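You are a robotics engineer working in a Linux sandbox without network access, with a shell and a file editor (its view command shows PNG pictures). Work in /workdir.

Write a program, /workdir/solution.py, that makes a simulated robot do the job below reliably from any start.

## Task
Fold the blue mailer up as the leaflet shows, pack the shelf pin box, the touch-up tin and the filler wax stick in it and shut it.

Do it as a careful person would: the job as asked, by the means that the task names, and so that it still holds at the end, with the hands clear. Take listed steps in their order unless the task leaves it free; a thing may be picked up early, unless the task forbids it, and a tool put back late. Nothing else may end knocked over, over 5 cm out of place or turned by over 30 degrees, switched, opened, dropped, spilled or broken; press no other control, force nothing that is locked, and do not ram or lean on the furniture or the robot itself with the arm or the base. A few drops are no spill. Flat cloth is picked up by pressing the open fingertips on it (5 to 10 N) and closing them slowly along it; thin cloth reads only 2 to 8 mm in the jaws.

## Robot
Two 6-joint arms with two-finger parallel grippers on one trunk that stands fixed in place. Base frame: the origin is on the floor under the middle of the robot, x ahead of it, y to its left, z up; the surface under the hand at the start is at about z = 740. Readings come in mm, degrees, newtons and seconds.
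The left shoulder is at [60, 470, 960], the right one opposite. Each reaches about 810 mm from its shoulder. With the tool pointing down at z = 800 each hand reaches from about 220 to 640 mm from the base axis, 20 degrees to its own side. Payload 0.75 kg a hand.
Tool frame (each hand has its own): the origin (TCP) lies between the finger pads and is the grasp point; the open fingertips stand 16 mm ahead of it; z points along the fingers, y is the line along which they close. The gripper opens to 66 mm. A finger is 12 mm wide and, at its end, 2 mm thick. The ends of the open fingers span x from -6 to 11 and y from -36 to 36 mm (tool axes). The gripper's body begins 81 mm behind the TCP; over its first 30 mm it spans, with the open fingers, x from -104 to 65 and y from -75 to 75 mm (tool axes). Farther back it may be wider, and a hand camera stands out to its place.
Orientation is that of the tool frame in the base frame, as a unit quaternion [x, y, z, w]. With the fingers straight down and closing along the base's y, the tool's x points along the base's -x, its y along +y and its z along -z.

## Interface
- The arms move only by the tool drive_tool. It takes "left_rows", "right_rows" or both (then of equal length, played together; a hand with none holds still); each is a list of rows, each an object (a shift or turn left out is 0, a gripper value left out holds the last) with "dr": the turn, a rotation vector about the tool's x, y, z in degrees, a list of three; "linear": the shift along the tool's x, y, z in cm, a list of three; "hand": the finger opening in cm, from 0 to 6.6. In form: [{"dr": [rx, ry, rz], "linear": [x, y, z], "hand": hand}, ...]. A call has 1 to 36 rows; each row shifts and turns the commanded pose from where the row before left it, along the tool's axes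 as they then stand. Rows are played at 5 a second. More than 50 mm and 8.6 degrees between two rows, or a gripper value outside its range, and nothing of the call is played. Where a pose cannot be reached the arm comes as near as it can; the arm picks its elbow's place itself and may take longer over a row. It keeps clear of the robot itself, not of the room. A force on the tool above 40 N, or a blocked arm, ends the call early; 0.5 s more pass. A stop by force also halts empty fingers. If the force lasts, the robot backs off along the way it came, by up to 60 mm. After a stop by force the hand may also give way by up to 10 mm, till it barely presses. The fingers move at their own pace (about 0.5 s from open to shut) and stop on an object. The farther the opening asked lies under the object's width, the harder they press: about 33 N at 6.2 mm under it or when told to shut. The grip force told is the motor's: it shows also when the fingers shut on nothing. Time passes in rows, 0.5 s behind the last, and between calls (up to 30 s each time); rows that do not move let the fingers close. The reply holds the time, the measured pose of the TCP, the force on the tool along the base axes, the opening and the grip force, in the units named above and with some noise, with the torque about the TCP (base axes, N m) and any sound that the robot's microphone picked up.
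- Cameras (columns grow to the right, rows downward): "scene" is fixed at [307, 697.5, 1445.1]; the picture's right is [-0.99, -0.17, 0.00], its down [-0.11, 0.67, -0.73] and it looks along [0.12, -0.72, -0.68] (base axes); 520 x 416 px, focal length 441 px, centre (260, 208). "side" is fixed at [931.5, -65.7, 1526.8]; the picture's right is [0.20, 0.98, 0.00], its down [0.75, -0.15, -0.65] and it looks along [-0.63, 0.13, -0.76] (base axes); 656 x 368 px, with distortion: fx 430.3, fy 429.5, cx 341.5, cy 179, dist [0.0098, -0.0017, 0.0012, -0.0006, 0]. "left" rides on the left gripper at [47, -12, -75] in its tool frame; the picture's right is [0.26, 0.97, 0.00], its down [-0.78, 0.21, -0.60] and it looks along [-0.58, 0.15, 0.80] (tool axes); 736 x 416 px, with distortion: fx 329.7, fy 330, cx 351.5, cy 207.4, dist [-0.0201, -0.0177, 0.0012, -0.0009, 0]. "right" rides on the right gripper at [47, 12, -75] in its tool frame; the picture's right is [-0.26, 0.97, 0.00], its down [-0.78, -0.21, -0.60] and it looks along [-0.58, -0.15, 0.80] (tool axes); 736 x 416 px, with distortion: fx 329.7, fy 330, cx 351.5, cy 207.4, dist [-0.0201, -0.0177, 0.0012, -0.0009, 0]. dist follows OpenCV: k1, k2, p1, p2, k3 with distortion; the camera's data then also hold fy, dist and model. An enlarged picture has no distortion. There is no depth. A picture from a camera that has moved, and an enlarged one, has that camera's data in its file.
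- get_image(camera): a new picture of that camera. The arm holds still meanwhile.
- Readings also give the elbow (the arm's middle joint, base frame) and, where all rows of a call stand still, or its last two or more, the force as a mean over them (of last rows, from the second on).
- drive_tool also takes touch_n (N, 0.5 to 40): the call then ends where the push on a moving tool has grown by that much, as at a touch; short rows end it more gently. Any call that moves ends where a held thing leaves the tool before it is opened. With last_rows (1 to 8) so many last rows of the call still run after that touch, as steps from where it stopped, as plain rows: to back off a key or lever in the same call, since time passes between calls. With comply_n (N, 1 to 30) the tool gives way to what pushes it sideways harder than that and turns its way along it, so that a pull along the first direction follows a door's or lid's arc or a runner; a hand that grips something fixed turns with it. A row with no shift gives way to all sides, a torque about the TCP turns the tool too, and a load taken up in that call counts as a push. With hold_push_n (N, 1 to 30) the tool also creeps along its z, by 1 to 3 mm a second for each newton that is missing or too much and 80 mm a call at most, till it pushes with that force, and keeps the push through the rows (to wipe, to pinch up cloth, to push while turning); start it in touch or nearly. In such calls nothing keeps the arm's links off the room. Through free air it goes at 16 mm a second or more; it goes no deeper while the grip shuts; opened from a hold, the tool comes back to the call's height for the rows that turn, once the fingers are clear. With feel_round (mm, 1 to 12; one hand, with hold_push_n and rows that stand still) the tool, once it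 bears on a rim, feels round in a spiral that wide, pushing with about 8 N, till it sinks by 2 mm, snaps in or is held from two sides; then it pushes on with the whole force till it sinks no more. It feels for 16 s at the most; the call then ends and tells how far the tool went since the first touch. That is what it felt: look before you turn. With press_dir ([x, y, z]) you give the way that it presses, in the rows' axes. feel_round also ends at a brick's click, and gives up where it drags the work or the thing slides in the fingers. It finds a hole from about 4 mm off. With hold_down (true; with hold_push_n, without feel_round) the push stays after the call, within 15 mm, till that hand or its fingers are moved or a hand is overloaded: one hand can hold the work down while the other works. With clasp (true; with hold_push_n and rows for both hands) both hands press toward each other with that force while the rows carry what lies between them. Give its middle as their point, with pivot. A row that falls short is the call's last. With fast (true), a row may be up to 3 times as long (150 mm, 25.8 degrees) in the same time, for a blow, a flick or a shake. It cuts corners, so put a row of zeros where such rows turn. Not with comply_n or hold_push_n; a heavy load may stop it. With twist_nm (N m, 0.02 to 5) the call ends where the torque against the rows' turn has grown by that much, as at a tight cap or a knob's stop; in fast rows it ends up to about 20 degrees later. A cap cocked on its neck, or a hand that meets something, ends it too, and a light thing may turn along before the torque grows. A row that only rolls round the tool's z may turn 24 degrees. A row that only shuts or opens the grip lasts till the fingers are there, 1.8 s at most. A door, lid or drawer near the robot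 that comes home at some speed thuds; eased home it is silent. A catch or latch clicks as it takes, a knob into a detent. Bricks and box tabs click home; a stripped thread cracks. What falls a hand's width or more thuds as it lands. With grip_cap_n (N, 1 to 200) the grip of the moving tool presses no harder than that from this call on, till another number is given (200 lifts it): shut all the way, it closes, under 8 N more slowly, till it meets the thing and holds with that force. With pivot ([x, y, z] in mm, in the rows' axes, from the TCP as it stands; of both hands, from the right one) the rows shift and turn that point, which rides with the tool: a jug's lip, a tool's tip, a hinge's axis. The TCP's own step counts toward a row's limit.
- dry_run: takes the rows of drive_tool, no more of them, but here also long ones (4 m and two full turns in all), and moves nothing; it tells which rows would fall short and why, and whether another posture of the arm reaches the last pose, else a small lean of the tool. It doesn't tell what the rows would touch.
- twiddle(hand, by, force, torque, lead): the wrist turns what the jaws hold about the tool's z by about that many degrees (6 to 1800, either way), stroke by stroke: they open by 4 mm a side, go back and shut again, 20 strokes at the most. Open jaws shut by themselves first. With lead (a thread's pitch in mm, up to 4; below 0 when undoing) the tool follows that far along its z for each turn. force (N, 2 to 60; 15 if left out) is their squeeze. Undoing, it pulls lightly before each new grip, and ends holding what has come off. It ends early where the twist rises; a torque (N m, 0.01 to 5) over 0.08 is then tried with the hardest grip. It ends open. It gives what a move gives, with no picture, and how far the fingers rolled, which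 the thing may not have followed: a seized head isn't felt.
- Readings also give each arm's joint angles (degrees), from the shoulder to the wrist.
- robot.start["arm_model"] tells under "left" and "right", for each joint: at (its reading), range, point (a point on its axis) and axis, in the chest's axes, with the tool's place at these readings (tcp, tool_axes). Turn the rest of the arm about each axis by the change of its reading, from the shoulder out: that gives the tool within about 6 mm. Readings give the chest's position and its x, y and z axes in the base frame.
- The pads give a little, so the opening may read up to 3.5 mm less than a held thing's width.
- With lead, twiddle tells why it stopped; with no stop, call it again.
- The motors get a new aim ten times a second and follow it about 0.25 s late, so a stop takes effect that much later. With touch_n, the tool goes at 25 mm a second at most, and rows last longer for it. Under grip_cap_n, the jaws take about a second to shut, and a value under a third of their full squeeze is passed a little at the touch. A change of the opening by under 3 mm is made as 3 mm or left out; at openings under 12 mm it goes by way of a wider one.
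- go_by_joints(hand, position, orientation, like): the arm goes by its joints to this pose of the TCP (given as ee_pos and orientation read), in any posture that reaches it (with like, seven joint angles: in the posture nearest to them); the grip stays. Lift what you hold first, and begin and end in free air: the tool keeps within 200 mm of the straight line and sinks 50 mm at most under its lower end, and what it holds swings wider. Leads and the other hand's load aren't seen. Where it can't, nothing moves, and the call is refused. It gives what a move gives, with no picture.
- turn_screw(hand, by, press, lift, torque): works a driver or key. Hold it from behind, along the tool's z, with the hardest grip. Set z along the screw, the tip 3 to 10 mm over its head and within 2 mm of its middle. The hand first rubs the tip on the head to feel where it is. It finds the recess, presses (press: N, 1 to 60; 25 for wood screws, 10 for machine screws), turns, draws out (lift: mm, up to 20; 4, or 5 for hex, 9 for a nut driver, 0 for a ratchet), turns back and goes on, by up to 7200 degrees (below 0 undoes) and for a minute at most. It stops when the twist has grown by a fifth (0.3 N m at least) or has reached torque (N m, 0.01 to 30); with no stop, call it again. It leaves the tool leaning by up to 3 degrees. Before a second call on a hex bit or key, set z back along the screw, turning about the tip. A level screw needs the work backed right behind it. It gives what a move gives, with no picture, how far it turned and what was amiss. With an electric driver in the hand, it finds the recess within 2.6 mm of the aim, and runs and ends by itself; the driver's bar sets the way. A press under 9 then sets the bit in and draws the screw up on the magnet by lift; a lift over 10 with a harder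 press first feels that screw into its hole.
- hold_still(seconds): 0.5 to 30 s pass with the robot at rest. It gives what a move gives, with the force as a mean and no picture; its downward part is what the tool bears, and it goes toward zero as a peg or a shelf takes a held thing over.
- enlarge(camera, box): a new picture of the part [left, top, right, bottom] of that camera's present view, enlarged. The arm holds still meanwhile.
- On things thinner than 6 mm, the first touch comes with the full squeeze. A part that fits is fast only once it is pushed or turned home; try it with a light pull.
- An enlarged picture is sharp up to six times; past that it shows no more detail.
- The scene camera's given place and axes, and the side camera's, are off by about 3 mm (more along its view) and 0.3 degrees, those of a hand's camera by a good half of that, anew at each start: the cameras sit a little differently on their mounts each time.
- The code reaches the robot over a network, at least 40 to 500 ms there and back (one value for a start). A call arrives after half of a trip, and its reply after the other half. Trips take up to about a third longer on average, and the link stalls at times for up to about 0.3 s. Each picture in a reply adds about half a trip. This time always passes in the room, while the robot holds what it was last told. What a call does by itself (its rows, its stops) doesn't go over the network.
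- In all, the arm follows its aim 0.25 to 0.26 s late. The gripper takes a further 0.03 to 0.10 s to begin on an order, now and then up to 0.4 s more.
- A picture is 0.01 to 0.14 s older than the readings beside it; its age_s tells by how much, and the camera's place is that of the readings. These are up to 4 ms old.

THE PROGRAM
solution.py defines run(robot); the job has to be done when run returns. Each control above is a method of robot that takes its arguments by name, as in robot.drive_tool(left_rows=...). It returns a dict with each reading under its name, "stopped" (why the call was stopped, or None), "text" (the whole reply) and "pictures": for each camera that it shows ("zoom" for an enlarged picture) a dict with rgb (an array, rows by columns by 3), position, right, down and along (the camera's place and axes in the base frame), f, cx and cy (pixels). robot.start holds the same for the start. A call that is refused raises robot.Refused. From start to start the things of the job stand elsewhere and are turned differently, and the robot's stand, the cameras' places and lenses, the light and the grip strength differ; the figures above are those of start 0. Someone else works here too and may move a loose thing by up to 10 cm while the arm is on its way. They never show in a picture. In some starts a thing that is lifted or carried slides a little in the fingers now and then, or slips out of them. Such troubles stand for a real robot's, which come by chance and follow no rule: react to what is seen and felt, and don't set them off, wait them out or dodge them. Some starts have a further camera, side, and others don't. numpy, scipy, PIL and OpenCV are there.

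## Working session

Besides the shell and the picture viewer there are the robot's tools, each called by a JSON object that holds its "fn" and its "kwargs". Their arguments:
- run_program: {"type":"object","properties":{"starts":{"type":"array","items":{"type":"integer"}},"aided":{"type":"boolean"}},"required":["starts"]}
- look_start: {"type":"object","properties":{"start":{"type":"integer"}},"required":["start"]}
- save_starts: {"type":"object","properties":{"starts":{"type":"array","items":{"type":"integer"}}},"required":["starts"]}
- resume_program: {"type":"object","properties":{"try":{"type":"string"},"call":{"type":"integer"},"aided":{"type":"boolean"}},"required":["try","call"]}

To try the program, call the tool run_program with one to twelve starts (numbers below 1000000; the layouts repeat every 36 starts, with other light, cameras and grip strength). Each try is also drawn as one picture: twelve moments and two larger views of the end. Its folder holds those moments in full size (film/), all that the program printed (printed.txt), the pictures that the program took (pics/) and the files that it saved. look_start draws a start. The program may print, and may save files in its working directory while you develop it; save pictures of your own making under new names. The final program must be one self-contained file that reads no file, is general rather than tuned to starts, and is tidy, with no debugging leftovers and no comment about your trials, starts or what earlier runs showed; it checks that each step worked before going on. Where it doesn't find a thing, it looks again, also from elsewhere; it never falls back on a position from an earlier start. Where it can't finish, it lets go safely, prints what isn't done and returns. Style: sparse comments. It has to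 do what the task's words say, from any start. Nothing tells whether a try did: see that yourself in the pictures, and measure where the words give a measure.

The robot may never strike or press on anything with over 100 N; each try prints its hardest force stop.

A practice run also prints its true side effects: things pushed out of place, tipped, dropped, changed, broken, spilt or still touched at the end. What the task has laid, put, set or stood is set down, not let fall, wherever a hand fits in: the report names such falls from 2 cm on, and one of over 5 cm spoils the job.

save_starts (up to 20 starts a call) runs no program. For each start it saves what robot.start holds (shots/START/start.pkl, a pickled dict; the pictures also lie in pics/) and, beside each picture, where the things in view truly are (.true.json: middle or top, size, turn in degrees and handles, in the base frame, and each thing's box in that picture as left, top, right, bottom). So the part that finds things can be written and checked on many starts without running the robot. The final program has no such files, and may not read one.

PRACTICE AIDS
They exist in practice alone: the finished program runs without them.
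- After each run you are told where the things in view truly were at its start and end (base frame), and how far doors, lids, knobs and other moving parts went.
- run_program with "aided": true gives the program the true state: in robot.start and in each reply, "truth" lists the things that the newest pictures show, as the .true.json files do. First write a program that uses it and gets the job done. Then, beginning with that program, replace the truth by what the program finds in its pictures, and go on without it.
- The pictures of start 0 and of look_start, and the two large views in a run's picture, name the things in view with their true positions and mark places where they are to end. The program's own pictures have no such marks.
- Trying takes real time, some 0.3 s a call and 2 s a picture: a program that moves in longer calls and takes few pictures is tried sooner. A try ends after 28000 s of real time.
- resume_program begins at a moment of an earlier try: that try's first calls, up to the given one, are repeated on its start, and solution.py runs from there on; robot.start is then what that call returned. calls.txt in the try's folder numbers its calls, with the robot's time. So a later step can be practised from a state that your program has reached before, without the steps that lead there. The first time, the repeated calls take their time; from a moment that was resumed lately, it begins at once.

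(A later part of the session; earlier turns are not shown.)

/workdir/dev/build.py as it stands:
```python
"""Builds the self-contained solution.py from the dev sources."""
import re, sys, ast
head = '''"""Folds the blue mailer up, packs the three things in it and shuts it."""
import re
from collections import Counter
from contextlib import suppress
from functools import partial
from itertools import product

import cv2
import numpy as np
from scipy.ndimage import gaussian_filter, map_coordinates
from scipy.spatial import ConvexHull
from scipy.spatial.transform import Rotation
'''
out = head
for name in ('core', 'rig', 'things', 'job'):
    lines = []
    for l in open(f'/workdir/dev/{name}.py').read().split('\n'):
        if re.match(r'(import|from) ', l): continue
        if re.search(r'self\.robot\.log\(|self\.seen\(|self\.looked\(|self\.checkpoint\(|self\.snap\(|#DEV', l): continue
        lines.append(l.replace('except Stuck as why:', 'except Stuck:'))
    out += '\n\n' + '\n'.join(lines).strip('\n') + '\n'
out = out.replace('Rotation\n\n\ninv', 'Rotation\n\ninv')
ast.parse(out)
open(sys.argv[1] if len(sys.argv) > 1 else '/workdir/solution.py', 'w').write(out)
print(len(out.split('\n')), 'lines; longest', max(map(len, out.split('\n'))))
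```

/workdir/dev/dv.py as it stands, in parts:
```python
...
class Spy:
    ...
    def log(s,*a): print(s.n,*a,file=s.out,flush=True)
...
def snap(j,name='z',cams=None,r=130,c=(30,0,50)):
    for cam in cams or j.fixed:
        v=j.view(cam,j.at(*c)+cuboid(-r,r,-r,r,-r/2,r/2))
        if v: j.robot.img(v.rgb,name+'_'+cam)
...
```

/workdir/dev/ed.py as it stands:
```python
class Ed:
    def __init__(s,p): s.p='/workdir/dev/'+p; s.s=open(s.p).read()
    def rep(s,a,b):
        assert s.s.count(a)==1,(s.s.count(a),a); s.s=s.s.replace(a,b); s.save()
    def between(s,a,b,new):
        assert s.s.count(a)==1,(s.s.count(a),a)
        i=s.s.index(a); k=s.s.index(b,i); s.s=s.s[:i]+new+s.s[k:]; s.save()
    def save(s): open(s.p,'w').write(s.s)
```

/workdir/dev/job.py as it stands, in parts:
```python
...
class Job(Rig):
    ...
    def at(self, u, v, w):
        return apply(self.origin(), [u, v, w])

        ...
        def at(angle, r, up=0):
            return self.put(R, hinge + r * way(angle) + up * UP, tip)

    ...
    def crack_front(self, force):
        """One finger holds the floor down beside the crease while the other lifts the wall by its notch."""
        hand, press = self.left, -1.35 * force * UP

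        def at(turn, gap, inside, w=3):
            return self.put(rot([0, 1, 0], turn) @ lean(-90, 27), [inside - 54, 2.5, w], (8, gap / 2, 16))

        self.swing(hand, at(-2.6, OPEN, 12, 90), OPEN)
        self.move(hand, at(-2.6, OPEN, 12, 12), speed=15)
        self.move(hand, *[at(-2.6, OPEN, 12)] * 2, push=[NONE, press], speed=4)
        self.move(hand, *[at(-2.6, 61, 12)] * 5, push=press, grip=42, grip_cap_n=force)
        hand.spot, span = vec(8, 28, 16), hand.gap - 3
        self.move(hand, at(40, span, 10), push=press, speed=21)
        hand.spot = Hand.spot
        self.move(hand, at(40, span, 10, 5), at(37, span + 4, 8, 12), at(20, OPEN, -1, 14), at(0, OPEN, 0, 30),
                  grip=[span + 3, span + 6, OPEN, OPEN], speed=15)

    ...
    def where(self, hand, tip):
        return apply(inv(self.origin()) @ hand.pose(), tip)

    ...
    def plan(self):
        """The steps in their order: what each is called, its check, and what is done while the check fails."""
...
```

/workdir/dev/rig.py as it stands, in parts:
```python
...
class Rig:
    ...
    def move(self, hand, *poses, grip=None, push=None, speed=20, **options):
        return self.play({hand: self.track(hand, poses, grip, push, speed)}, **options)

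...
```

{"fn": "run_program", "kwargs": {"starts": [114,117,82,83,84,85]}}

```text
start 114: the program ran to its end; ended at 1650 s after 656 calls; force stops 0; side effects: none; picture: runs/091_start114/film.png
truly, at the start (base frame, mm): blue mailer middle [336.0, 65.0, 741.0], turned -99.0 degrees; shelf pin box middle [313.0, 374.0, 749.0], turned -55.0 degrees; blue mailer inside top [340.0, 64.0, 743.0], turned -99.0 degrees; touch-up tin middle [561.0, 285.0, 749.0], turned -98.0 degrees; filler wax stick middle [417.0, -232.0, 748.0], turned 9.0 degrees; blue mailer right outer wall middle [316.0, -58.0, 741.0], turned to -0.0 degrees (shut 90.0, open 0.0); blue mailer right wall top middle [311.0, -91.0, 741.0], turned to 0.0 degrees (shut 90.0, open 0.0); blue mailer right back ear middle [400.0, -61.0, 741.0], turned to 0.0 degrees (shut 90.0, open 0.0); blue mailer right inner wall middle [305.0, -124.0, 741.0], turned to 0.0 degrees (shut 90.0, open 0.0); blue mailer right front ear middle [236.0, -34.0, 741.0], turned to -0.0 degrees (shut 90.0, open 0.0); blue mailer right lid wing middle [485.0, -66.0, 741.0], turned to 0.0 degrees (shut 90.0, open 0.0); blue mailer back wall middle [420.0, 51.0, 741.0], turned to -0.0 degrees (shut 90.0, open 0.0); blue mailer front wall middle [253.0, 78.0, 741.0], turned to 0.0 degrees (shut 90.0, open 0.0); blue mailer lid middle [502.0, 37.0, 741.0], turned to -0.0 degrees (shut 90.0, open 0.0); blue mailer left inner wall middle [368.0, 253.0, 741.0], turned to 0.0 degrees (shut 90.0, open 0.0); blue mailer left wall top middle [362.0, 220.0, 741.0], turned to 0.0 degrees (shut 90.0, open 0.0)
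truly, at the end (base frame, mm): blue mailer middle [357.0, -3.0, 741.0], turned -91.0 degrees; shelf pin box middle [358.0, 35.0, 752.0], turned 179.0 degrees; blue mailer inside top [361.0, -3.0, 743.0], turned -91.0 degrees; touch-up tin middle [354.0, -50.0, 752.0], turned 137.0 degrees; filler wax stick middle [361.0, -6.0, 751.0], turned 179.0 degrees; blue mailer right wall top middle [355.0, -93.0, 802.0], turned to 93.2 degrees (shut 90.0, open 0.0); blue mailer left wall top middle [358.0, 87.0, 802.0], turned to 90.7 degrees (shut 90.0, open 0.0); blue mailer right front ear middle [325.0, -92.0, 771.0], turned to 89.8 degrees (shut 90.0, open 0.0); blue mailer right outer wall middle [355.0, -96.0, 772.0], turned to 89.6 degrees (shut 90.0, open 0.0); blue mailer left front ear middle [328.0, 88.0, 771.0], turned to 89.5 degrees (shut 90.0, open 0.0); blue mailer right lid wing middle [357.0, -84.0, 778.0], turned to 93.0 degrees (shut 90.0, open 0.0); blue mailer left outer wall middle [358.0, 91.0, 772.0], turned to 89.5 degrees (shut 90.0, open 0.0); blue mailer right inner wall middle [355.0, -89.0, 772.0], turned to 86.1 degrees (shut 90.0, open 0.0); blue mailer left lid wing middle [359.0, 78.0, 778.0], turned to 92.3 degrees (shut 90.0, open 0.0); blue mailer left inner wall middle [358.0, 83.0, 772.0], turned to 88.7 degrees (shut 90.0, open 0.0); blue mailer right back ear middle [385.0, -93.0, 770.0], turned to 89.5 degrees (shut 90.0, open 0.0)
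truly, parts that move: blue mailer right outer wall turns from 90 (shut) to 0 (open) degrees: -0 at the start, -0 to 90.7 on the way, 89.6 at the end; blue mailer right wall top turns from 90 (shut) to 0 (open) degrees: 0 at the start, -1.6 to 98.6 on the way, 93.2 at the end; blue mailer right back ear turns from 90 (shut) to 0 (open) degrees: 0 at the start, -59.7 to 155.4 on the way, 89.5 at the end; blue mailer right inner wall turns from 90 (shut) to 0 (open) degrees: 0 at the start, -0.1 to 107.5 on the way, 86.1 at the end; blue mailer right front ear turns from 90 (shut) to 0 (open) degrees: -0 at the start, -60.9 to 170.5 on the way, 89.8 at the end; blue mailer right lid wing turns from 90 (shut) to 0 (open) degrees: 0 at the start, 0 to 155.8 on the way, 93 at the end; blue mailer back wall turns from 90 (shut) to 0 (open) degrees: -0 at the start, -0.2 to 160.2 on the way, 91.1 at the end; blue mailer front wall turns from 90 (shut) to 0 (open) degrees: 0 at the start, 0 to 155.6 on the way, 89.3 at the end
Trouble: the shelf pin box is not in the fingers

start 117: the program ran to its end; ended at 330 s after 166 calls; force stops 0; side effects: none; picture: runs/091_start117/film.png
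truly, at the start (base frame, mm): blue mailer middle [339.0, 70.0, 741.0], turned -78.0 degrees; shelf pin box middle [377.0, 418.0, 749.0], turned -87.0 degrees; blue mailer inside top [343.0, 71.0, 743.0], turned -78.0 degrees; touch-up tin middle [466.0, 309.0, 749.0], turned -69.0 degrees; filler wax stick middle [566.0, -223.0, 748.0], turned -56.0 degrees; blue mailer right outer wall middle [365.0, -51.0, 741.0], turned to -0.0 degrees (shut 90.0, open 0.0); blue mailer right wall top middle [372.0, -84.0, 741.0], turned to 0.0 degrees (shut 90.0, open 0.0); blue mailer right front ear middle [282.0, -58.0, 741.0], turned to -0.0 degrees (shut 90.0, open 0.0); blue mailer right back ear middle [444.0, -23.0, 741.0], turned to 0.0 degrees (shut 90.0, open 0.0); blue mailer right inner wall middle [379.0, -116.0, 741.0], turned to 0.0 degrees (shut 90.0, open 0.0); blue mailer front wall middle [257.0, 53.0, 741.0], turned to 0.0 degrees (shut 90.0, open 0.0); blue mailer back wall middle [422.0, 88.0, 741.0], turned to -0.0 degrees (shut 90.0, open 0.0); blue mailer right lid wing middle [525.0, 4.0, 741.0], turned to 0.0 degrees (shut 90.0, open 0.0); blue mailer lid middle [503.0, 106.0, 741.0], turned to -0.0 degrees (shut 90.0, open 0.0); blue mailer left outer wall middle [313.0, 192.0, 741.0], turned to -0.0 degrees (shut 90.0, open 0.0); blue mailer left front ear middle [234.0, 164.0, 741.0], turned to -0.0 degrees (shut 90.0, open 0.0)
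truly, at the end (base frame, mm): blue mailer middle [365.0, 3.0, 742.0], turned -91.0 degrees; shelf pin box middle [377.0, 418.0, 749.0], turned -87.0 degrees; blue mailer inside top [369.0, 3.0, 743.0], turned -91.0 degrees; touch-up tin middle [466.0, 309.0, 749.0], turned -69.0 degrees; filler wax stick middle [566.0, -223.0, 748.0], turned -56.0 degrees; blue mailer left inner wall middle [367.0, 194.0, 742.0], turned to 0.0 degrees (shut 90.0, open 0.0); blue mailer right inner wall middle [363.0, -188.0, 742.0], turned to -0.0 degrees (shut 90.0, open 0.0); blue mailer left wall top middle [367.0, 161.0, 742.0], turned to 0.2 degrees (shut 90.0, open 0.0); blue mailer right wall top middle [363.0, -155.0, 742.0], turned to 0.2 degrees (shut 90.0, open 0.0); blue mailer left front ear middle [283.0, 118.0, 742.0], turned to 0.1 degrees (shut 90.0, open 0.0); blue mailer right front ear middle [281.0, -110.0, 742.0], turned to 0.1 degrees (shut 90.0, open 0.0); blue mailer left outer wall middle [367.0, 127.0, 742.0], turned to 0.1 degrees (shut 90.0, open 0.0); blue mailer right outer wall middle [364.0, -121.0, 742.0], turned to 0.1 degrees (shut 90.0, open 0.0)
truly, parts that move: blue mailer right outer wall turns from 90 (shut) to 0 (open) degrees: -0 at the start, -0 to 0.3 on the way, 0.1 at the end; blue mailer right wall top turns from 90 (shut) to 0 (open) degrees: 0 at the start, 0 to 0.2 on the way, 0.2 at the end; blue mailer right front ear turns from 90 (shut) to 0 (open) degrees: -0 at the start, -0 to 0.1 on the way, 0.1 at the end; blue mailer right back ear turns from 90 (shut) to 0 (open) degrees: 0 at the start, 0 to 0 on the way, 0 at the end; blue mailer right inner wall turns from 90 (shut) to 0 (open) degrees: 0 at the start, 0 to 0 on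 the way, -0 at the end; blue mailer front wall turns from 90 (shut) to 0 (open) degrees: 0 at the start, 0 to 0.1 on the way, 0.1 at the end; blue mailer back wall turns from 90 (shut) to 0 (open) degrees: -0 at the start, -0 to -0 on the way, -0 at the end; blue mailer right lid wing turns from 90 (shut) to 0 (open) degrees: 0 at the start, 0 to 0 on the way, 0 at the end
Not done: folding up the front wall, folding up the back wall, folding in the left ears, folding in the right ears, locking the left side wall, locking the right side wall, bending the tuck, bending the right wing, bending the left wing, packing the shelf pin box, packing the touch-up tin, packing the filler wax stick, checking that the things lie clear of the flaps, shutting the lid

start 82: the program ran to its end; ended at 1390 s after 564 calls; force stops 0; side effects: none; picture: runs/091_start82/film.png
truly, at the start (base frame, mm): blue mailer middle [302.0, 78.0, 741.0], turned -116.0 degrees; shelf pin box middle [404.0, 438.0, 749.0], turned -77.0 degrees; blue mailer inside top [306.0, 77.0, 743.0], turned -116.0 degrees; touch-up tin middle [627.0, 298.0, 749.0], turned -89.0 degrees; filler wax stick middle [510.0, -185.0, 748.0], turned -20.0 degrees; blue mailer left inner wall middle [386.0, 250.0, 741.0], turned to 0.0 degrees (shut 90.0, open 0.0); blue mailer right outer wall middle [247.0, -33.0, 741.0], turned to -0.0 degrees (shut 90.0, open 0.0); blue mailer right back ear middle [327.0, -60.0, 741.0], turned to 0.0 degrees (shut 90.0, open 0.0); blue mailer right wall top middle [232.0, -63.0, 741.0], turned to 0.0 degrees (shut 90.0, open 0.0); blue mailer left wall top middle [371.0, 220.0, 741.0], turned to 0.0 degrees (shut 90.0, open 0.0); blue mailer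 back wall middle [378.0, 41.0, 741.0], turned to -0.0 degrees (shut 90.0, open 0.0); blue mailer right front ear middle [177.0, 13.0, 741.0], turned to -0.0 degrees (shut 90.0, open 0.0); blue mailer right inner wall middle [218.0, -93.0, 741.0], turned to 0.0 degrees (shut 90.0, open 0.0); blue mailer front wall middle [226.0, 115.0, 741.0], turned to 0.0 degrees (shut 90.0, open 0.0); blue mailer right lid wing middle [407.0, -89.0, 741.0], turned to 0.0 degrees (shut 90.0, open 0.0); blue mailer left outer wall middle [357.0, 190.0, 741.0], turned to -0.0 degrees (shut 90.0, open 0.0)
truly, at the end (base frame, mm): blue mailer middle [351.0, 6.0, 741.0], turned -88.0 degrees; shelf pin box middle [352.0, 45.0, 752.0], turned -177.0 degrees; blue mailer inside top [355.0, 6.0, 743.0], turned -88.0 degrees; touch-up tin middle [354.0, -42.0, 752.0], turned -159.0 degrees; filler wax stick middle [355.0, 2.0, 751.0], turned 2.0 degrees; blue mailer left wall top middle [348.0, 96.0, 802.0], turned to 90.6 degrees (shut 90.0, open 0.0); blue mailer right wall top middle [355.0, -84.0, 802.0], turned to 93.5 degrees (shut 90.0, open 0.0); blue mailer left front ear middle [318.0, 95.0, 771.0], turned to 89.5 degrees (shut 90.0, open 0.0); blue mailer left outer wall middle [348.0, 99.0, 772.0], turned to 89.5 degrees (shut 90.0, open 0.0); blue mailer left lid wing middle [349.0, 86.0, 778.0], turned to 93.8 degrees (shut 90.0, open 0.0); blue mailer left inner wall middle [348.0, 92.0, 772.0], turned to 88.8 degrees (shut 90.0, open 0.0); blue mailer right outer wall middle [355.0, -87.0, 772.0], turned to 89.6 degrees (shut 90.0, open 0.0); blue mailer right lid wing middle [355.0, -74.0, 778.0], turned to 94.3 degrees (shut 90.0, open 0.0); blue mailer right inner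 wall middle [355.0, -80.0, 772.0], turned to 85.8 degrees (shut 90.0, open 0.0); blue mailer left back ear middle [378.0, 97.0, 770.0], turned to 89.5 degrees (shut 90.0, open 0.0); blue mailer right back ear middle [384.0, -83.0, 770.0], turned to 89.9 degrees (shut 90.0, open 0.0)
truly, parts that move: blue mailer left inner wall turns from 90 (shut) to 0 (open) degrees: 0 at the start, 0 to 108.7 on the way, 88.8 at the end; blue mailer right outer wall turns from 90 (shut) to 0 (open) degrees: -0 at the start, -0 to 90.7 on the way, 89.6 at the end; blue mailer right back ear turns from 90 (shut) to 0 (open) degrees: 0 at the start, -39.7 to 159 on the way, 89.9 at the end; blue mailer right wall top turns from 90 (shut) to 0 (open) degrees: 0 at the start, -1.6 to 98.7 on the way, 93.5 at the end; blue mailer left wall top turns from 90 (shut) to 0 (open) degrees: 0 at the start, -1.5 to 98.1 on the way, 90.6 at the end; blue mailer back wall turns from 90 (shut) to 0 (open) degrees: -0 at the start, -0.1 to 160 on the way, 91.2 at the end; blue mailer right front ear turns from 90 (shut) to 0 (open) degrees: -0 at the start, -64 to 172 on the way, 90 at the end; blue mailer right inner wall turns from 90 (shut) to 0 (open) degrees: 0 at the start, 0 to 109 on the way, 85.8 at the end

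start 83: the program ran to its end; ended at 1354 s after 544 calls; force stops 0; side effects: none; picture: runs/091_start83/film.png
truly, at the start (base frame, mm): blue mailer middle [341.0, 45.0, 741.0], turned -102.0 degrees; shelf pin box middle [446.0, 408.0, 749.0], turned -74.0 degrees; blue mailer inside top [345.0, 44.0, 743.0], turned -102.0 degrees; touch-up tin middle [534.0, 333.0, 749.0], turned -79.0 degrees; filler wax stick middle [391.0, -260.0, 748.0], turned -41.0 degrees; blue mailer right outer wall middle [316.0, -76.0, 741.0], turned to -0.0 degrees (shut 90.0, open 0.0); blue mailer right back ear middle [399.0, -84.0, 741.0], turned to 0.0 degrees (shut 90.0, open 0.0); blue mailer left inner wall middle [380.0, 232.0, 741.0], turned to 0.0 degrees (shut 90.0, open 0.0); blue mailer back wall middle [424.0, 27.0, 741.0], turned to -0.0 degrees (shut 90.0, open 0.0); blue mailer right wall top middle [309.0, -110.0, 741.0], turned to 0.0 degrees (shut 90.0, open 0.0); blue mailer right front ear middle [236.0, -49.0, 741.0], turned to -0.0 degrees (shut 90.0, open 0.0); blue mailer right inner wall middle [302.0, -142.0, 741.0], turned to 0.0 degrees (shut 90.0, open 0.0); blue mailer left wall top middle [374.0, 199.0, 741.0], turned to 0.0 degrees (shut 90.0, open 0.0); blue mailer front wall middle [259.0, 62.0, 741.0], turned to 0.0 degrees (shut 90.0, open 0.0); blue mailer right lid wing middle [484.0, -92.0, 741.0], turned to 0.0 degrees (shut 90.0, open 0.0); blue mailer lid middle [505.0, 10.0, 741.0], turned to -0.0 degrees (shut 90.0, open 0.0)
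truly, at the end (base frame, mm): blue mailer middle [361.0, 1.0, 741.0], turned -92.0 degrees; shelf pin box middle [365.0, 39.0, 752.0], turned 178.0 degrees; blue mailer inside top [365.0, 1.0, 743.0], turned -92.0 degrees; touch-up tin middle [358.0, -47.0, 752.0], turned -155.0 degrees; filler wax stick middle [363.0, -2.0, 751.0], turned -2.0 degrees; blue mailer right wall top middle [358.0, -89.0, 802.0], turned to 91.4 degrees (shut 90.0, open 0.0); blue mailer left wall top middle [363.0, 91.0, 802.0], turned to 92.3 degrees (shut 90.0, open 0.0); blue mailer right front ear middle [328.0, -88.0, 771.0], turned to 89.5 degrees (shut 90.0, open 0.0); blue mailer right outer wall middle [358.0, -93.0, 772.0], turned to 89.6 degrees (shut 90.0, open 0.0); blue mailer left front ear middle [333.0, 92.0, 771.0], turned to 89.5 degrees (shut 90.0, open 0.0); blue mailer right lid wing middle [360.0, -80.0, 778.0], turned to 92.6 degrees (shut 90.0, open 0.0); blue mailer left outer wall middle [363.0, 94.0, 772.0], turned to 89.6 degrees (shut 90.0, open 0.0); blue mailer right inner wall middle [358.0, -85.0, 772.0], turned to 88.0 degrees (shut 90.0, open 0.0); blue mailer left lid wing middle [364.0, 81.0, 778.0], turned to 94.3 degrees (shut 90.0, open 0.0); blue mailer left inner wall middle [363.0, 87.0, 772.0], turned to 87.0 degrees (shut 90.0, open 0.0); blue mailer right back ear middle [388.0, -90.0, 770.0], turned to 89.5 degrees (shut 90.0, open 0.0)
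truly, parts that move: blue mailer right outer wall turns from 90 (shut) to 0 (open) degrees: -0 at the start, -0 to 90.5 on the way, 89.6 at the end; blue mailer right back ear turns from 90 (shut) to 0 (open) degrees: 0 at the start, -38.3 to 142.4 on the way, 89.5 at the end; blue mailer left inner wall turns from 90 (shut) to 0 (open) degrees: 0 at the start, 0 to 109.2 on the way, 87 at the end; blue mailer back wall turns from 90 (shut) to 0 (open) degrees: -0 at the start, -0 to 158.3 on the way, 91.1 at the end; blue mailer right wall top turns from 90 (shut) to 0 (open) degrees: 0 at the start, 0 to 98.9 on the way, 91.4 at the end; blue mailer right front ear turns from 90 (shut) to 0 (open) degrees: -0 at the start, -60.7 to 166.6 on the way, 89.5 at the end; blue mailer right inner wall turns from 90 (shut) to 0 (open) degrees: 0 at the start, 0 to 107.9 on the way, 88 at the end; blue mailer left wall top turns from 90 (shut) to 0 (open) degrees: 0 at the start, -0.3 to 98.5 on the way, 92.3 at the end

start 84: the program ran to its end; ended at 1786 s after 670 calls; force stops 1, the hardest at 40 N; side effects: none; picture: runs/091_start84/film.png
truly, at the start (base frame, mm): blue mailer middle [352.0, 4.0, 741.0], turned -52.0 degrees; shelf pin box middle [446.0, 296.0, 749.0], turned -82.0 degrees; blue mailer inside top [355.0, 7.0, 743.0], turned -52.0 degrees; touch-up tin middle [593.0, 373.0, 749.0], turned -77.0 degrees; filler wax stick middle [609.0, -150.0, 748.0], turned -34.0 degrees; blue mailer left lid wing middle [420.0, 190.0, 741.0], turned to 0.0 degrees (shut 90.0, open 0.0); blue mailer left back ear middle [347.0, 145.0, 741.0], turned to 0.0 degrees (shut 90.0, open 0.0); blue mailer left inner wall middle [234.0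, 155.0, 741.0], turned to 0.0 degrees (shut 90.0, open 0.0); blue mailer left wall top middle [255.0, 128.0, 741.0], turned to 0.0 degrees (shut 90.0, open 0.0); blue mailer lid middle [484.0, 108.0, 741.0], turned to -0.0 degrees (shut 90.0, open 0.0); blue mailer left outer wall middle [276.0, 102.0, 741.0], turned to -0.0 degrees (shut 90.0, open 0.0); blue mailer front wall middle [286.0, -48.0, 741.0], turned to 0.0 degrees (shut 90.0, open 0.0); blue mailer tuck flap middle [546.0, 157.0, 741.0], turned to -0.0 degrees (shut 90.0, open 0.0); blue mailer back wall middle [419.0, 56.0, 741.0], turned to -0.0 degrees (shut 90.0, open 0.0); blue mailer right front ear middle [357.0, -137.0, 741.0], turned to -0.0 degrees (shut 90.0, open 0.0); blue mailer left front ear middle [217.0, 42.0, 741.0], turned to -0.0 degrees (shut 90.0, open 0.0)
truly, at the end (base frame, mm): blue mailer middle [361.0, 9.0, 741.0], turned -91.0 degrees; shelf pin box middle [363.0, 46.0, 752.0], turned 179.0 degrees; blue mailer inside top [365.0, 9.0, 743.0], turned -91.0 degrees; touch-up tin middle [359.0, -41.0, 752.0], turned -156.0 degrees; filler wax stick middle [362.0, 5.0, 751.0], turned -1.0 degrees; blue mailer left wall top middle [363.0, 99.0, 802.0], turned to 93.5 degrees (shut 90.0, open 0.0); blue mailer right wall top middle [360.0, -81.0, 802.0], turned to 93.7 degrees (shut 90.0, open 0.0); blue mailer left front ear middle [332.0, 100.0, 771.0], turned to 89.5 degrees (shut 90.0, open 0.0); blue mailer left outer wall middle [363.0, 103.0, 772.0], turned to 89.6 degrees (shut 90.0, open 0.0); blue mailer left lid wing middle [363.0, 89.0, 778.0], turned to 95.0 degrees (shut 90.0, open 0.0); blue mailer left inner wall middle [362.0, 95.0, 772.0], turned to 85.8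 degrees (shut 90.0, open 0.0); blue mailer right front ear middle [329.0, -81.0, 771.0], turned to 89.8 degrees (shut 90.0, open 0.0); blue mailer right outer wall middle [360.0, -85.0, 772.0], turned to 89.6 degrees (shut 90.0, open 0.0); blue mailer right lid wing middle [361.0, -72.0, 778.0], turned to 92.9 degrees (shut 90.0, open 0.0); blue mailer left back ear middle [392.0, 99.0, 770.0], turned to 89.5 degrees (shut 90.0, open 0.0); blue mailer right inner wall middle [360.0, -77.0, 772.0], turned to 85.6 degrees (shut 90.0, open 0.0)
truly, parts that move: blue mailer left lid wing turns from 90 (shut) to 0 (open) degrees: 0 at the start, 0 to 158.8 on the way, 95 at the end; blue mailer left back ear turns from 90 (shut) to 0 (open) degrees: 0 at the start, -68.2 to 159.5 on the way, 89.5 at the end; blue mailer left inner wall turns from 90 (shut) to 0 (open) degrees: 0 at the start, 0 to 108.5 on the way, 85.8 at the end; blue mailer left wall top turns from 90 (shut) to 0 (open) degrees: 0 at the start, 0 to 98.2 on the way, 93.5 at the end; blue mailer lid turns from 90 (shut) to 0 (open) degrees: -0 at the start, -97.2 to 91.4 on the way, 91.3 at the end; blue mailer left outer wall turns from 90 (shut) to 0 (open) degrees: -0 at the start, -0.5 to 90.4 on the way, 89.6 at the end; blue mailer front wall turns from 90 (shut) to 0 (open) degrees: 0 at the start, 0 to 154 on the way, 89.2 at the end; blue mailer tuck flap turns from 90 (shut) to 0 (open) degrees: -0 at the start, -0 to 114.1 on the way, 88.2 at the end
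Trouble: stopped in row 4 (left hand): the force on the tool passed its limit at 40 N (the readings are from after the stop); the commanded pose is now the measured one

start 85: the program ran to its end; ended at 1474 s after 610 calls; force stops 0; side effects: none; picture: runs/091_start85/film.png
truly, at the start (base frame, mm): blue mailer middle [306.0, 43.0, 741.0], turned -94.0 degrees; shelf pin box middle [528.0, 277.0, 749.0], turned -79.0 degrees; blue mailer inside top [310.0, 42.0, 743.0], turned -94.0 degrees; touch-up tin middle [507.0, 395.0, 749.0], turned -135.0 degrees; filler wax stick middle [519.0, -258.0, 748.0], turned -17.0 degrees; blue mailer right back ear middle [380.0, -77.0, 741.0], turned to 0.0 degrees (shut 90.0, open 0.0); blue mailer right outer wall middle [296.0, -81.0, 741.0], turned to -0.0 degrees (shut 90.0, open 0.0); blue mailer right wall top middle [294.0, -115.0, 741.0], turned to 0.0 degrees (shut 90.0, open 0.0); blue mailer right inner wall middle [291.0, -148.0, 741.0], turned to 0.0 degrees (shut 90.0, open 0.0); blue mailer back wall middle [390.0, 36.0, 741.0], turned to -0.0 degrees (shut 90.0, open 0.0); blue mailer right lid wing middle [465.0, -74.0, 741.0], turned to 0.0 degrees (shut 90.0, open 0.0); blue mailer right front ear middle [214.0, -64.0, 741.0], turned to -0.0 degrees (shut 90.0, open 0.0); blue mailer left inner wall middle [320.0, 233.0, 741.0], turned to 0.0 degrees (shut 90.0, open 0.0); blue mailer lid middle [473.0, 30.0, 741.0], turned to -0.0 degrees (shut 90.0, open 0.0); blue mailer left wall top middle [317.0, 200.0, 741.0], turned to 0.0 degrees (shut 90.0, open 0.0); blue mailer front wall middle [222.0, 49.0, 741.0], turned to 0.0 degrees (shut 90.0, open 0.0)
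truly, at the end (base frame, mm): blue mailer middle [355.0, 1.0, 741.0], turned -90.0 degrees; shelf pin box middle [357.0, 39.0, 752.0], turned 180.0 degrees; blue mailer inside top [359.0, 1.0, 743.0], turned -90.0 degrees; touch-up tin middle [353.0, -47.0, 752.0], turned 146.0 degrees; filler wax stick middle [364.0, -3.0, 751.0], turned 0.0 degrees; blue mailer right wall top middle [354.0, -89.0, 802.0], turned to 90.9 degrees (shut 90.0, open 0.0); blue mailer left wall top middle [355.0, 92.0, 803.0], turned to 89.8 degrees (shut 90.0, open 0.0); blue mailer right front ear middle [324.0, -89.0, 771.0], turned to 89.6 degrees (shut 90.0, open 0.0); blue mailer left front ear middle [324.0, 92.0, 771.0], turned to 89.5 degrees (shut 90.0, open 0.0); blue mailer right outer wall middle [354.0, -92.0, 772.0], turned to 89.6 degrees (shut 90.0, open 0.0); blue mailer left outer wall middle [355.0, 95.0, 772.0], turned to 89.5 degrees (shut 90.0, open 0.0); blue mailer right lid wing middle [355.0, -80.0, 778.0], turned to 91.7 degrees (shut 90.0, open 0.0); blue mailer left lid wing middle [356.0, 82.0, 778.0], turned to 92.7 degrees (shut 90.0, open 0.0); blue mailer right inner wall middle [354.0, -85.0, 772.0], turned to 88.4 degrees (shut 90.0, open 0.0); blue mailer left inner wall middle [355.0, 88.0, 773.0], turned to 89.5 degrees (shut 90.0, open 0.0); blue mailer right back ear middle [384.0, -89.0, 770.0], turned to 89.5 degrees (shut 90.0, open 0.0)
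truly, parts that move: blue mailer right back ear turns from 90 (shut) to 0 (open) degrees: 0 at the start, -33.4 to 140.1 on the way, 89.5 at the end; blue mailer right outer wall turns from 90 (shut) to 0 (open) degrees: -0 at the start, -0 to 90.5 on the way, 89.6 at the end; blue mailer right wall top turns from 90 (shut) to 0 (open) degrees: 0 at the start, 0 to 98.2 on the way, 90.9 at the end; blue mailer right inner wall turns from 90 (shut) to 0 (open) degrees: 0 at the start, 0 to 108 on the way, 88.4 at the end; blue mailer back wall turns from 90 (shut) to 0 (open) degrees: -0 at the start, -0 to 157.8 on the way, 91.1 at the end; blue mailer right lid wing turns from 90 (shut) to 0 (open) degrees: 0 at the start, 0 to 153.8 on the way, 91.7 at the end; blue mailer right front ear turns from 90 (shut) to 0 (open) degrees: -0 at the start, -53.6 to 160 on the way, 89.6 at the end; blue mailer left inner wall turns from 90 (shut) to 0 (open) degrees: 0 at the start, 0 to 109.4 on the way, 89.5 at the end
Trouble: the touch-up tin is not in the fingers
```

```bash
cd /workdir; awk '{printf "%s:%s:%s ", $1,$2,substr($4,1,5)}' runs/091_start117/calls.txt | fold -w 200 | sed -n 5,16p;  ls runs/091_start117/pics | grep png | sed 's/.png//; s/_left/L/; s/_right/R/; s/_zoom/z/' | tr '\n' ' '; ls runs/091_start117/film
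```

```text
8.9:get_i 59:151.4:drive 60:151.5:get_i 61:154.1:drive 62:154.1:get_i 63:155.7:drive 64:155.8:get_i 65:158.5:drive 66:161.3:drive 67:161.4:get_i 68:163.3:drive 69:163.4:get_i 70:166.6:drive 71:166.7:e
nlar 72:166.8:enlar 73:166.9:enlar 74:167.0:enlar 75:170.9:drive 76:172.2:drive 77:173.5:drive 78:176.9:drive 79:178.1:drive 80:179.5:drive 81:183.3:drive 82:185.5:drive 83:187.7:drive 84:190.7:drive 
85:193.7:drive 86:193.8:enlar 87:193.9:enlar 88:194.0:enlar 89:194.1:enlar 90:198.4:drive 91:200.2:drive 92:202.0:drive 93:203.7:drive 94:205.7:drive 95:208.8:drive 96:212.6:drive 97:212.6:enlar 98:21
2.7:enlar 99:212.9:enlar 100:213.0:enlar 101:217.7:drive 102:219.5:drive 103:221.3:drive 104:223.0:drive 105:225.0:drive 106:228.0:drive 107:231.8:drive 108:231.8:enlar 109:232.0:enlar 110:232.1:enlar
 111:232.2:enlar 112:237.0:drive 113:238.8:drive 114:241.0:drive 115:242.6:drive 116:244.7:drive 117:247.8:drive 118:251.6:drive 119:251.7:enlar 120:251.8:enlar 121:251.9:enlar 122:252.1:enlar 123:256
.8:drive 124:258.6:drive 125:260.6:drive 126:262.2:drive 127:264.1:drive 128:267.5:drive 129:271.3:drive 130:271.4:enlar 131:271.5:enlar 132:271.6:enlar 133:271.8:enlar 134:276.4:drive 135:278.2:drive
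 136:280.2:drive 137:281.8:drive 138:283.8:drive 139:287.0:drive 140:290.8:drive 141:290.9:enlar 142:291.0:enlar 143:291.1:enlar 144:291.2:enlar 145:295.9:drive 146:297.7:drive 147:299.9:drive 148:301
.6:drive 149:303.7:drive 150:306.8:drive 151:310.6:drive 152:310.7:enlar 153:310.8:enlar 154:310.9:enlar 155:311.1:enlar 156:315.6:drive 157:317.4:drive 158:319.4:drive 159:321.0:drive 160:323.0:drive
 161:326.1:drive 162:329.9:drive 163:330.0:enlar 164:330.1:enlar 165:330.2:enlar 166:330.4:enlar 000L 000R 000_scene 000_side 004_scene 005R 006L 007_side 008z 009z 011L 014L 018L 022L 025L 029L 033L 037L 043R 045R 048R 050R 053R 057R 060R 064R 068z 069z 070z 071z 074L 076L 078L 080L 084R 086R 088z 089z 090z 092z 106z 107z 108z 109z 119z 120z 121z 122z 131z 132z 133z 134z 144z 145z 146z 147z 156z 157z 158z 159z 168z 169z 170z 171z 180z 181z 182z 183z 192z 193z 194z 195z 00_0s.png
01_18s.png
02_45s.png
03_67s.png
04_95s.png
05_122s.png
06_149s.png
07_177s.png
08_213s.png
09_237s.png
10_282s.png
11_330s.png
```

View /workdir/runs/091_start117/film.png

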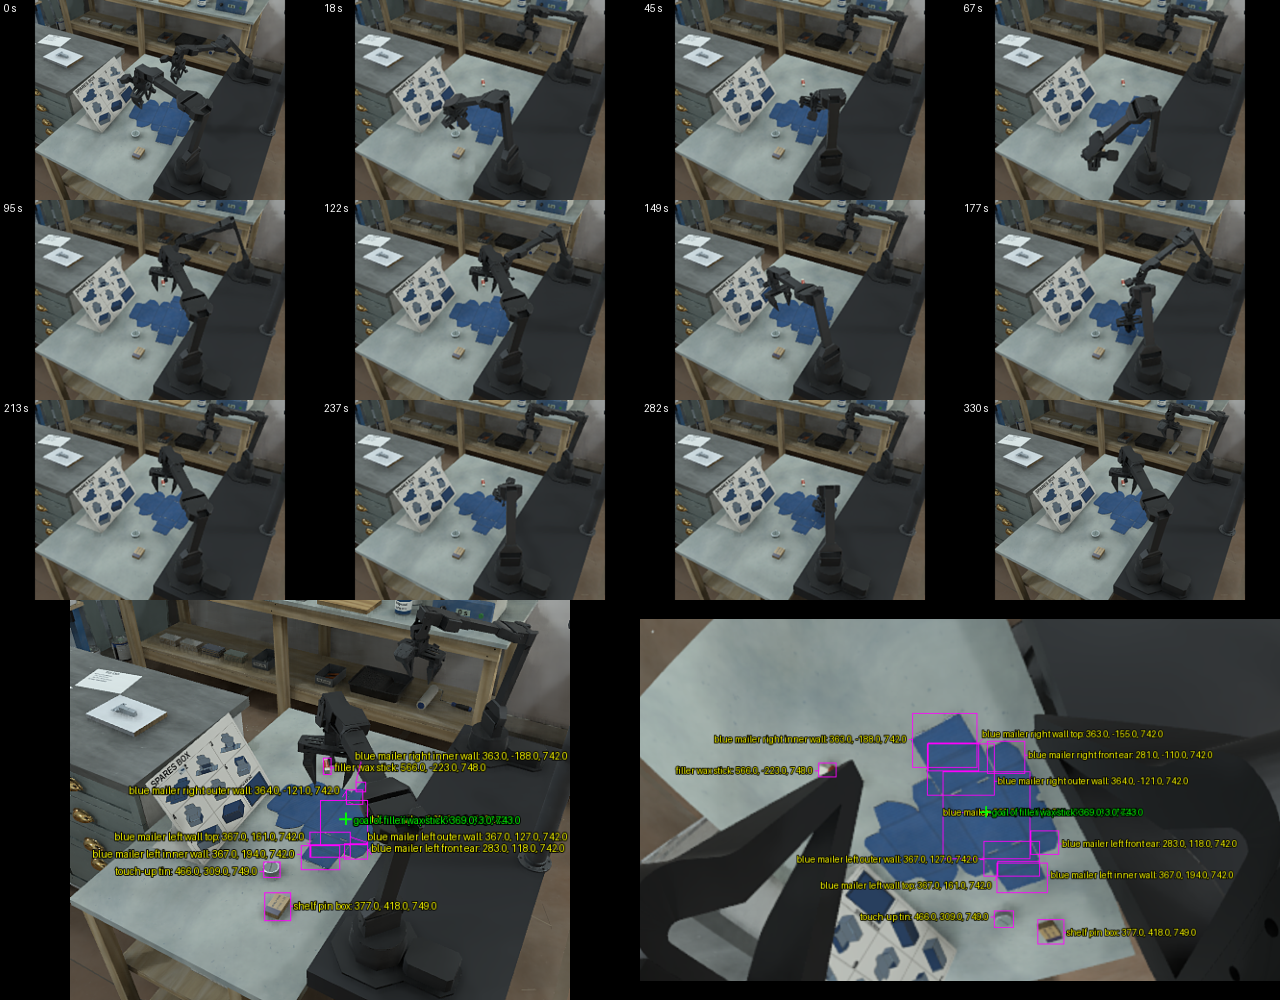

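```bash
cd /workdir; cat dev/whole.sh; sed -n 1,215p dev/core.py | grep -n -i "notch\|front\|def gripper_parts" ; grep -h "LOOK" runs/0[6-8]*/log.txt | grep -E " front=[0-9]{1,2} (err|$)" | head -40 | cut -c1-90
```

```text
#!/bin/bash
cat > /workdir/solution.py <<F
import sys; sys.path.insert(0,'/workdir/dev')
from dv import *
from job import *
def run(robot):
    Job(Spy(robot)).run()
F
63:    notch = [(-115.3 + 10.6 * np.sin(a), 10.8 * np.cos(a)) for a in np.radians([0, 30, 60, 85])]
69:             ('front', 'floor', (-54, 0), (0, 1), both([(-54, 91), (-115.3, 91)] + notch), range(1, 10)),
74:        side = [('front ear', 'front', 90, [(-u, v) for u, v in ear], range(5)),
155:def gripper_parts(gap):
132 LOOK v19 [364.  -2.  -0.] 0.94 front=15 err [ 3. -3. -0.] 
117 LOOK v17 [358.7   5.2   2.8] 0.96 front=9 err [-0.3  3.2 -0.2] 
165 LOOK v26 [359.7   9.3   1.7] 0.95 front=12 err [ 2.7  1.3 -0.3] 
147 LOOK v20 [363.3   1.1  -1.4] 0.95 front=15 err [-1.7  0.1 -0.4] 
100 LOOK v10 [362.2   2.4   1.4] 0.95 front=12 err [-2.8  2.4  0.4] 
143 LOOK v16 [358.2   3.7   2. ] 0.93 front=13 err [-0.8  0.7  0. ] 
121 LOOK v16 [358.8   3.8  -0.8] 0.93 front=13 err [ 3.8 -2.2  0.2] 
158 LOOK v25 [361.   -0.6   1.8] 0.95 front=11 err [-4.  -1.6 -0.2] 
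158 LOOK v23 [362.   -1.6   1. ] 0.92 front=18 err [ 4.  -1.6 -0. ] 
135 LOOK v22 [358.2   4.9  -2.5] 0.96 front=1 err [-2.8  1.9  0.5] 
145 LOOK v23 [359.    4.3  -2.6] 0.95 front=13 err [-3.   1.3  0.4] 
124 LOOK v16 [358.3   2.9  -0.8] 0.95 front=16 err [-3.7 -4.1  0.2] 
115 LOOK v14 [357.3   3.5  -1.7] 0.95 front=13 err [ 4.3 -0.5  0.3] 
128 LOOK v20 [358.2  -4.6   6.1] 0.95 front=11 err [-4.8 -1.6  0.1] 
112 LOOK v14 [360.3   1.8  -1.1] 0.95 front=18 err [-0.7 -2.2 -0.1] 
95 LOOK v10 [359.3   8.5   1.7] 0.93 front=11 err [ 0.3 -2.5 -0.3] 
112 LOOK v14 [362.4   6.6   2.1] 0.95 front=14 err [ 0.4 -3.4  0.1] 
108 LOOK v15 [365.3  -0.6   0.5] 0.94 front=17 err [ 3.3 -1.6  0.5] 
137 LOOK v21 [361.5   5.6   1.7] 0.96 front=12 err [ 1.5  0.6 -0.3] 
127 LOOK v12 [355.1   2.2  -0.2] 0.94 front=5 err [ 1.1  0.2 -0.2] 
138 LOOK v13 [359.9   4.1   0.3] 0.94 front=20 err [1.9 0.1 0.3] 
144 LOOK v19 [364.7   4.1  -0.1] 0.93 front=15 err [-2.3  0.1 -0.1] 
```

```bash
cd /workdir; sed -n 95,214p dev/core.py
```

```text
    def __init__(self):
        table = blank_panels()
        self.names = [t[0] for t in table]
        self.index = {n: i for i, n in enumerate(self.names)}
        self.parent = [self.index.get(t[1], -1) for t in table]
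        self.pivot = np.array([(*t[2], 1.5) for t in table])
        self.axis = np.array([(*t[3], 0.) for t in table])
        self.outline = [np.array(t[4], float) for t in table]
        self.sides = [ConvexHull(o).equations for o in self.outline]
        self.corners = [np.array([(*p, w) for p in o for w in (0.5, 2.5)]) for o in self.outline]
        self.grid = [spread(o, sides) for o, sides in zip(self.outline, self.sides)]
        self.moved_by = np.eye(len(table), dtype=bool)
        for i, p in enumerate(self.parent[1:], 1):
            self.moved_by[i] |= self.moved_by[p]
        edges = []
        for i, (o, t) in enumerate(zip(self.outline, table)):
            turn = np.sign(np.sum(o[:, 0] * np.roll(o[:, 1], -1) - o[:, 1] * np.roll(o[:, 0], -1)))
            edges += [(i, o[k], o[(k + 1) % len(o)], turn, k in t[5]) for k in range(len(o))]
        for su in (1, -1):
            for sv in (1, -1):
                o = np.array([(17, 84.7), (39.7, 84.7), (39.7, 89.3), (17, 89.3)]) * (su, sv)
                edges += [(0, o[k], o[(k + 1) % 4], -su * sv, True) for k in range(4)]
        rows = []
        for i, a, b, turn, cut in edges:
            along, length = unit(b - a), norm(b - a)
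            n = max(1, round(length / (4 if cut else 8)))
            for s in (np.arange(n) + 0.5) / n:
                rows.append((i, *(a + s * (b - a)), along[1] * turn, -along[0] * turn, cut))
        rows = np.array(rows)
        self.panel, self.point, self.out, self.cut = rows[:, 0].astype(int), rows[:, 1:3], rows[:, 3:5], rows[:, 5] > 0

    def frames(self, pose, angles):
        F = [placed(pose)]
        for i in range(1, len(self.names)):
            F.append(F[self.parent[i]] @ about(self.axis[i], self.pivot[i], angles[i]))
        return np.array(F)

    def hits(self, F, eye, X):
        """Where the rays from eye through X meet each panel (1 is at X, inf is a miss)."""
        t = np.full((len(F), len(X)), np.inf)
        for i, M in enumerate(F):
            e, d = apply(inv(M), eye), (X - eye) @ M[:3, :3]
            with np.errstate(divide='ignore', invalid='ignore'):
                s = (1.5 - e[2]) / d[:, 2]
                q = e[:2] + s[:, None] * d[:, :2]
                inside = (q @ self.sides[i][:, :2].T + self.sides[i][:, 2]).max(1) < 0
            t[i] = np.where(inside & (s > 0), s, np.inf)
        return t


BLANK = Blank()


# ---------------------------------------------------------------- the arms

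def cuboid(x0, x1, y0, y1, z0, z1):
    return np.array([(x, y, z) for x in (x0, x1) for y in (y0, y1) for z in (z0, z1)], float)


def gripper_parts(gap):
    """Corner points of the gripper's convex parts, in tool axes."""
    sections = [(16, -4, 8, -1, 2), (-36, -24, 24, 4, 23), (-54, -31, 28, 6, 26), (-73, -19, 17, 8, 26)]
    parts = [np.array([(x, s * (gap / 2 + y), z) for z, x0, x1, y0, y1 in sections
                       for x in (x0, x1) for y in (y0, y1)], float) for s in (1, -1)]
    return parts + [cuboid(-42, 16, -76, 76, -100, -73), cuboid(-42, 22, -25, 25, -200, -100),
                    cuboid(-108, -42, -23, 23, -125, -85), cuboid(16, 65, -25, 25, -100, -70)]


class Arm:
    def __init__(self, model, chest):
        used = [i for i, a in enumerate(model['axis']) if norm(a) > 0.5]
        self.used = used
        self.zero = np.array(model['at'], float)[used]
        self.range = np.array(model['range'], float)[used]
        self.point = np.array(model['point'], float)[used] + chest
        self.axis = np.array([unit(model['axis'][i]) for i in used])
        U, _, V = np.linalg.svd(np.array(model['tool_axes'], float).T)
        self.tool = frame(U @ V, np.array(model['tcp']) + chest)

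    def chain(self, q):
        """The tool's pose and the joints' axes and places."""
        M, axes, points = np.eye(4), [], []
        for a, p, turn in zip(self.axis, self.point, q - self.zero):
            axes.append(M[:3, :3] @ a)
            points.append(apply(M, p))
            M = M @ about(a, p, turn)
        return M @ self.tool, np.array(axes), np.array(points)

    def solve(self, P, q=None):
        """Joint angles for the pose P (the nearest to q, if given) and the miss in mm."""
        fresh = q is None
        q = np.array(self.zero if fresh else q, float)
        for _ in range(60):
            M, axes, points = self.chain(q)
            e = np.r_[P[:3, 3] - M[:3, 3], 200 * rotvec(P[:3, :3] @ M[:3, :3].T)]
            if norm(e) < 0.02:
                break
            J = np.hstack([np.cross(axes, M[:3, 3] - points), 200 * axes]).T
            step = np.degrees(np.linalg.solve(J.T @ J + 30 * np.eye(6), J.T @ e))
            q += step / max(1, abs(step).max() / 20)
            q[2] = max(q[2], self.range[2, 0] + 14)
        if fresh:
            if q[4] < 0:
                q[3:] = q[3] + 180, -q[4], q[5] + 180
            return self.solve(P, (q + 180) % 360 - 180)
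        return q, norm(e)

    def weight_torque(self, q):
        M, axes, p = self.chain(q)
        masses = [(1, 0.8, 0.3 * p[1] + 0.7 * p[2]), (2, 0.3, (p[2] + p[3]) / 2), (3, 0.4, (p[3] + p[4]) / 2),
                  (5, 0.96, apply(M, [-15, 0, -95]))]
        torque = np.zeros(6)
        for last, mass, centre in masses:
            k = slice(last + 1)
            torque[k] += np.sum(axes[k] * np.cross(centre - p[k], [0, 0, -0.00981 * mass]), 1)
        return torque


# ---------------------------------------------------------------- pictures
```

```bash
cd /workdir/dev; python3 - <<'E'
from ed import Ed
e=Ed('job.py')
e.rep("""        self.move(hand, *[at(-2.6, 61, 12)] * 5, push=press, grip=42, grip_cap_n=force)
""","""        self.robot.log('landed', self.where(hand, (8, hand.gap / 2, 16)), self.where(hand, (8, -hand.gap / 2, 16)), hand.force)
        self.snap('land', ['left'], 60, (-85, 0, 0))
        self.move(hand, *[at(-2.6, 61, 12)] * 5, push=press, grip=42, grip_cap_n=force)
        self.robot.log('pinched', hand.gap, self.where(hand, (8, hand.gap / 2, 16)), self.where(hand, (8, -hand.gap / 2, 16)), hand.force)
        self.snap('pinch', ['left'], 60, (-85, 0, 0))
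""")
E
grep -n "snap" build.py; cd ..; cat > solution.py <<'F'
import sys; sys.path.insert(0,'/workdir/dev')
from dv import *
import job
from job import *
job.TRIES=3
def run(robot):
    j=Job(Spy(robot)); plan=j.plan; j.plan=lambda: plan()[:3]
    j.__dict__.pop('plan'); Job.plan=lambda s,f=Job.plan: f(s)[:3]
    j.run(); j.robot.log('errors', j.left.errors, j.left.play)
F
```

```text
21:        if re.search(r'self\.robot\.log\(|self\.seen\(|self\.looked\(|self\.checkpoint\(|self\.snap\(|#DEV', l): continue
```

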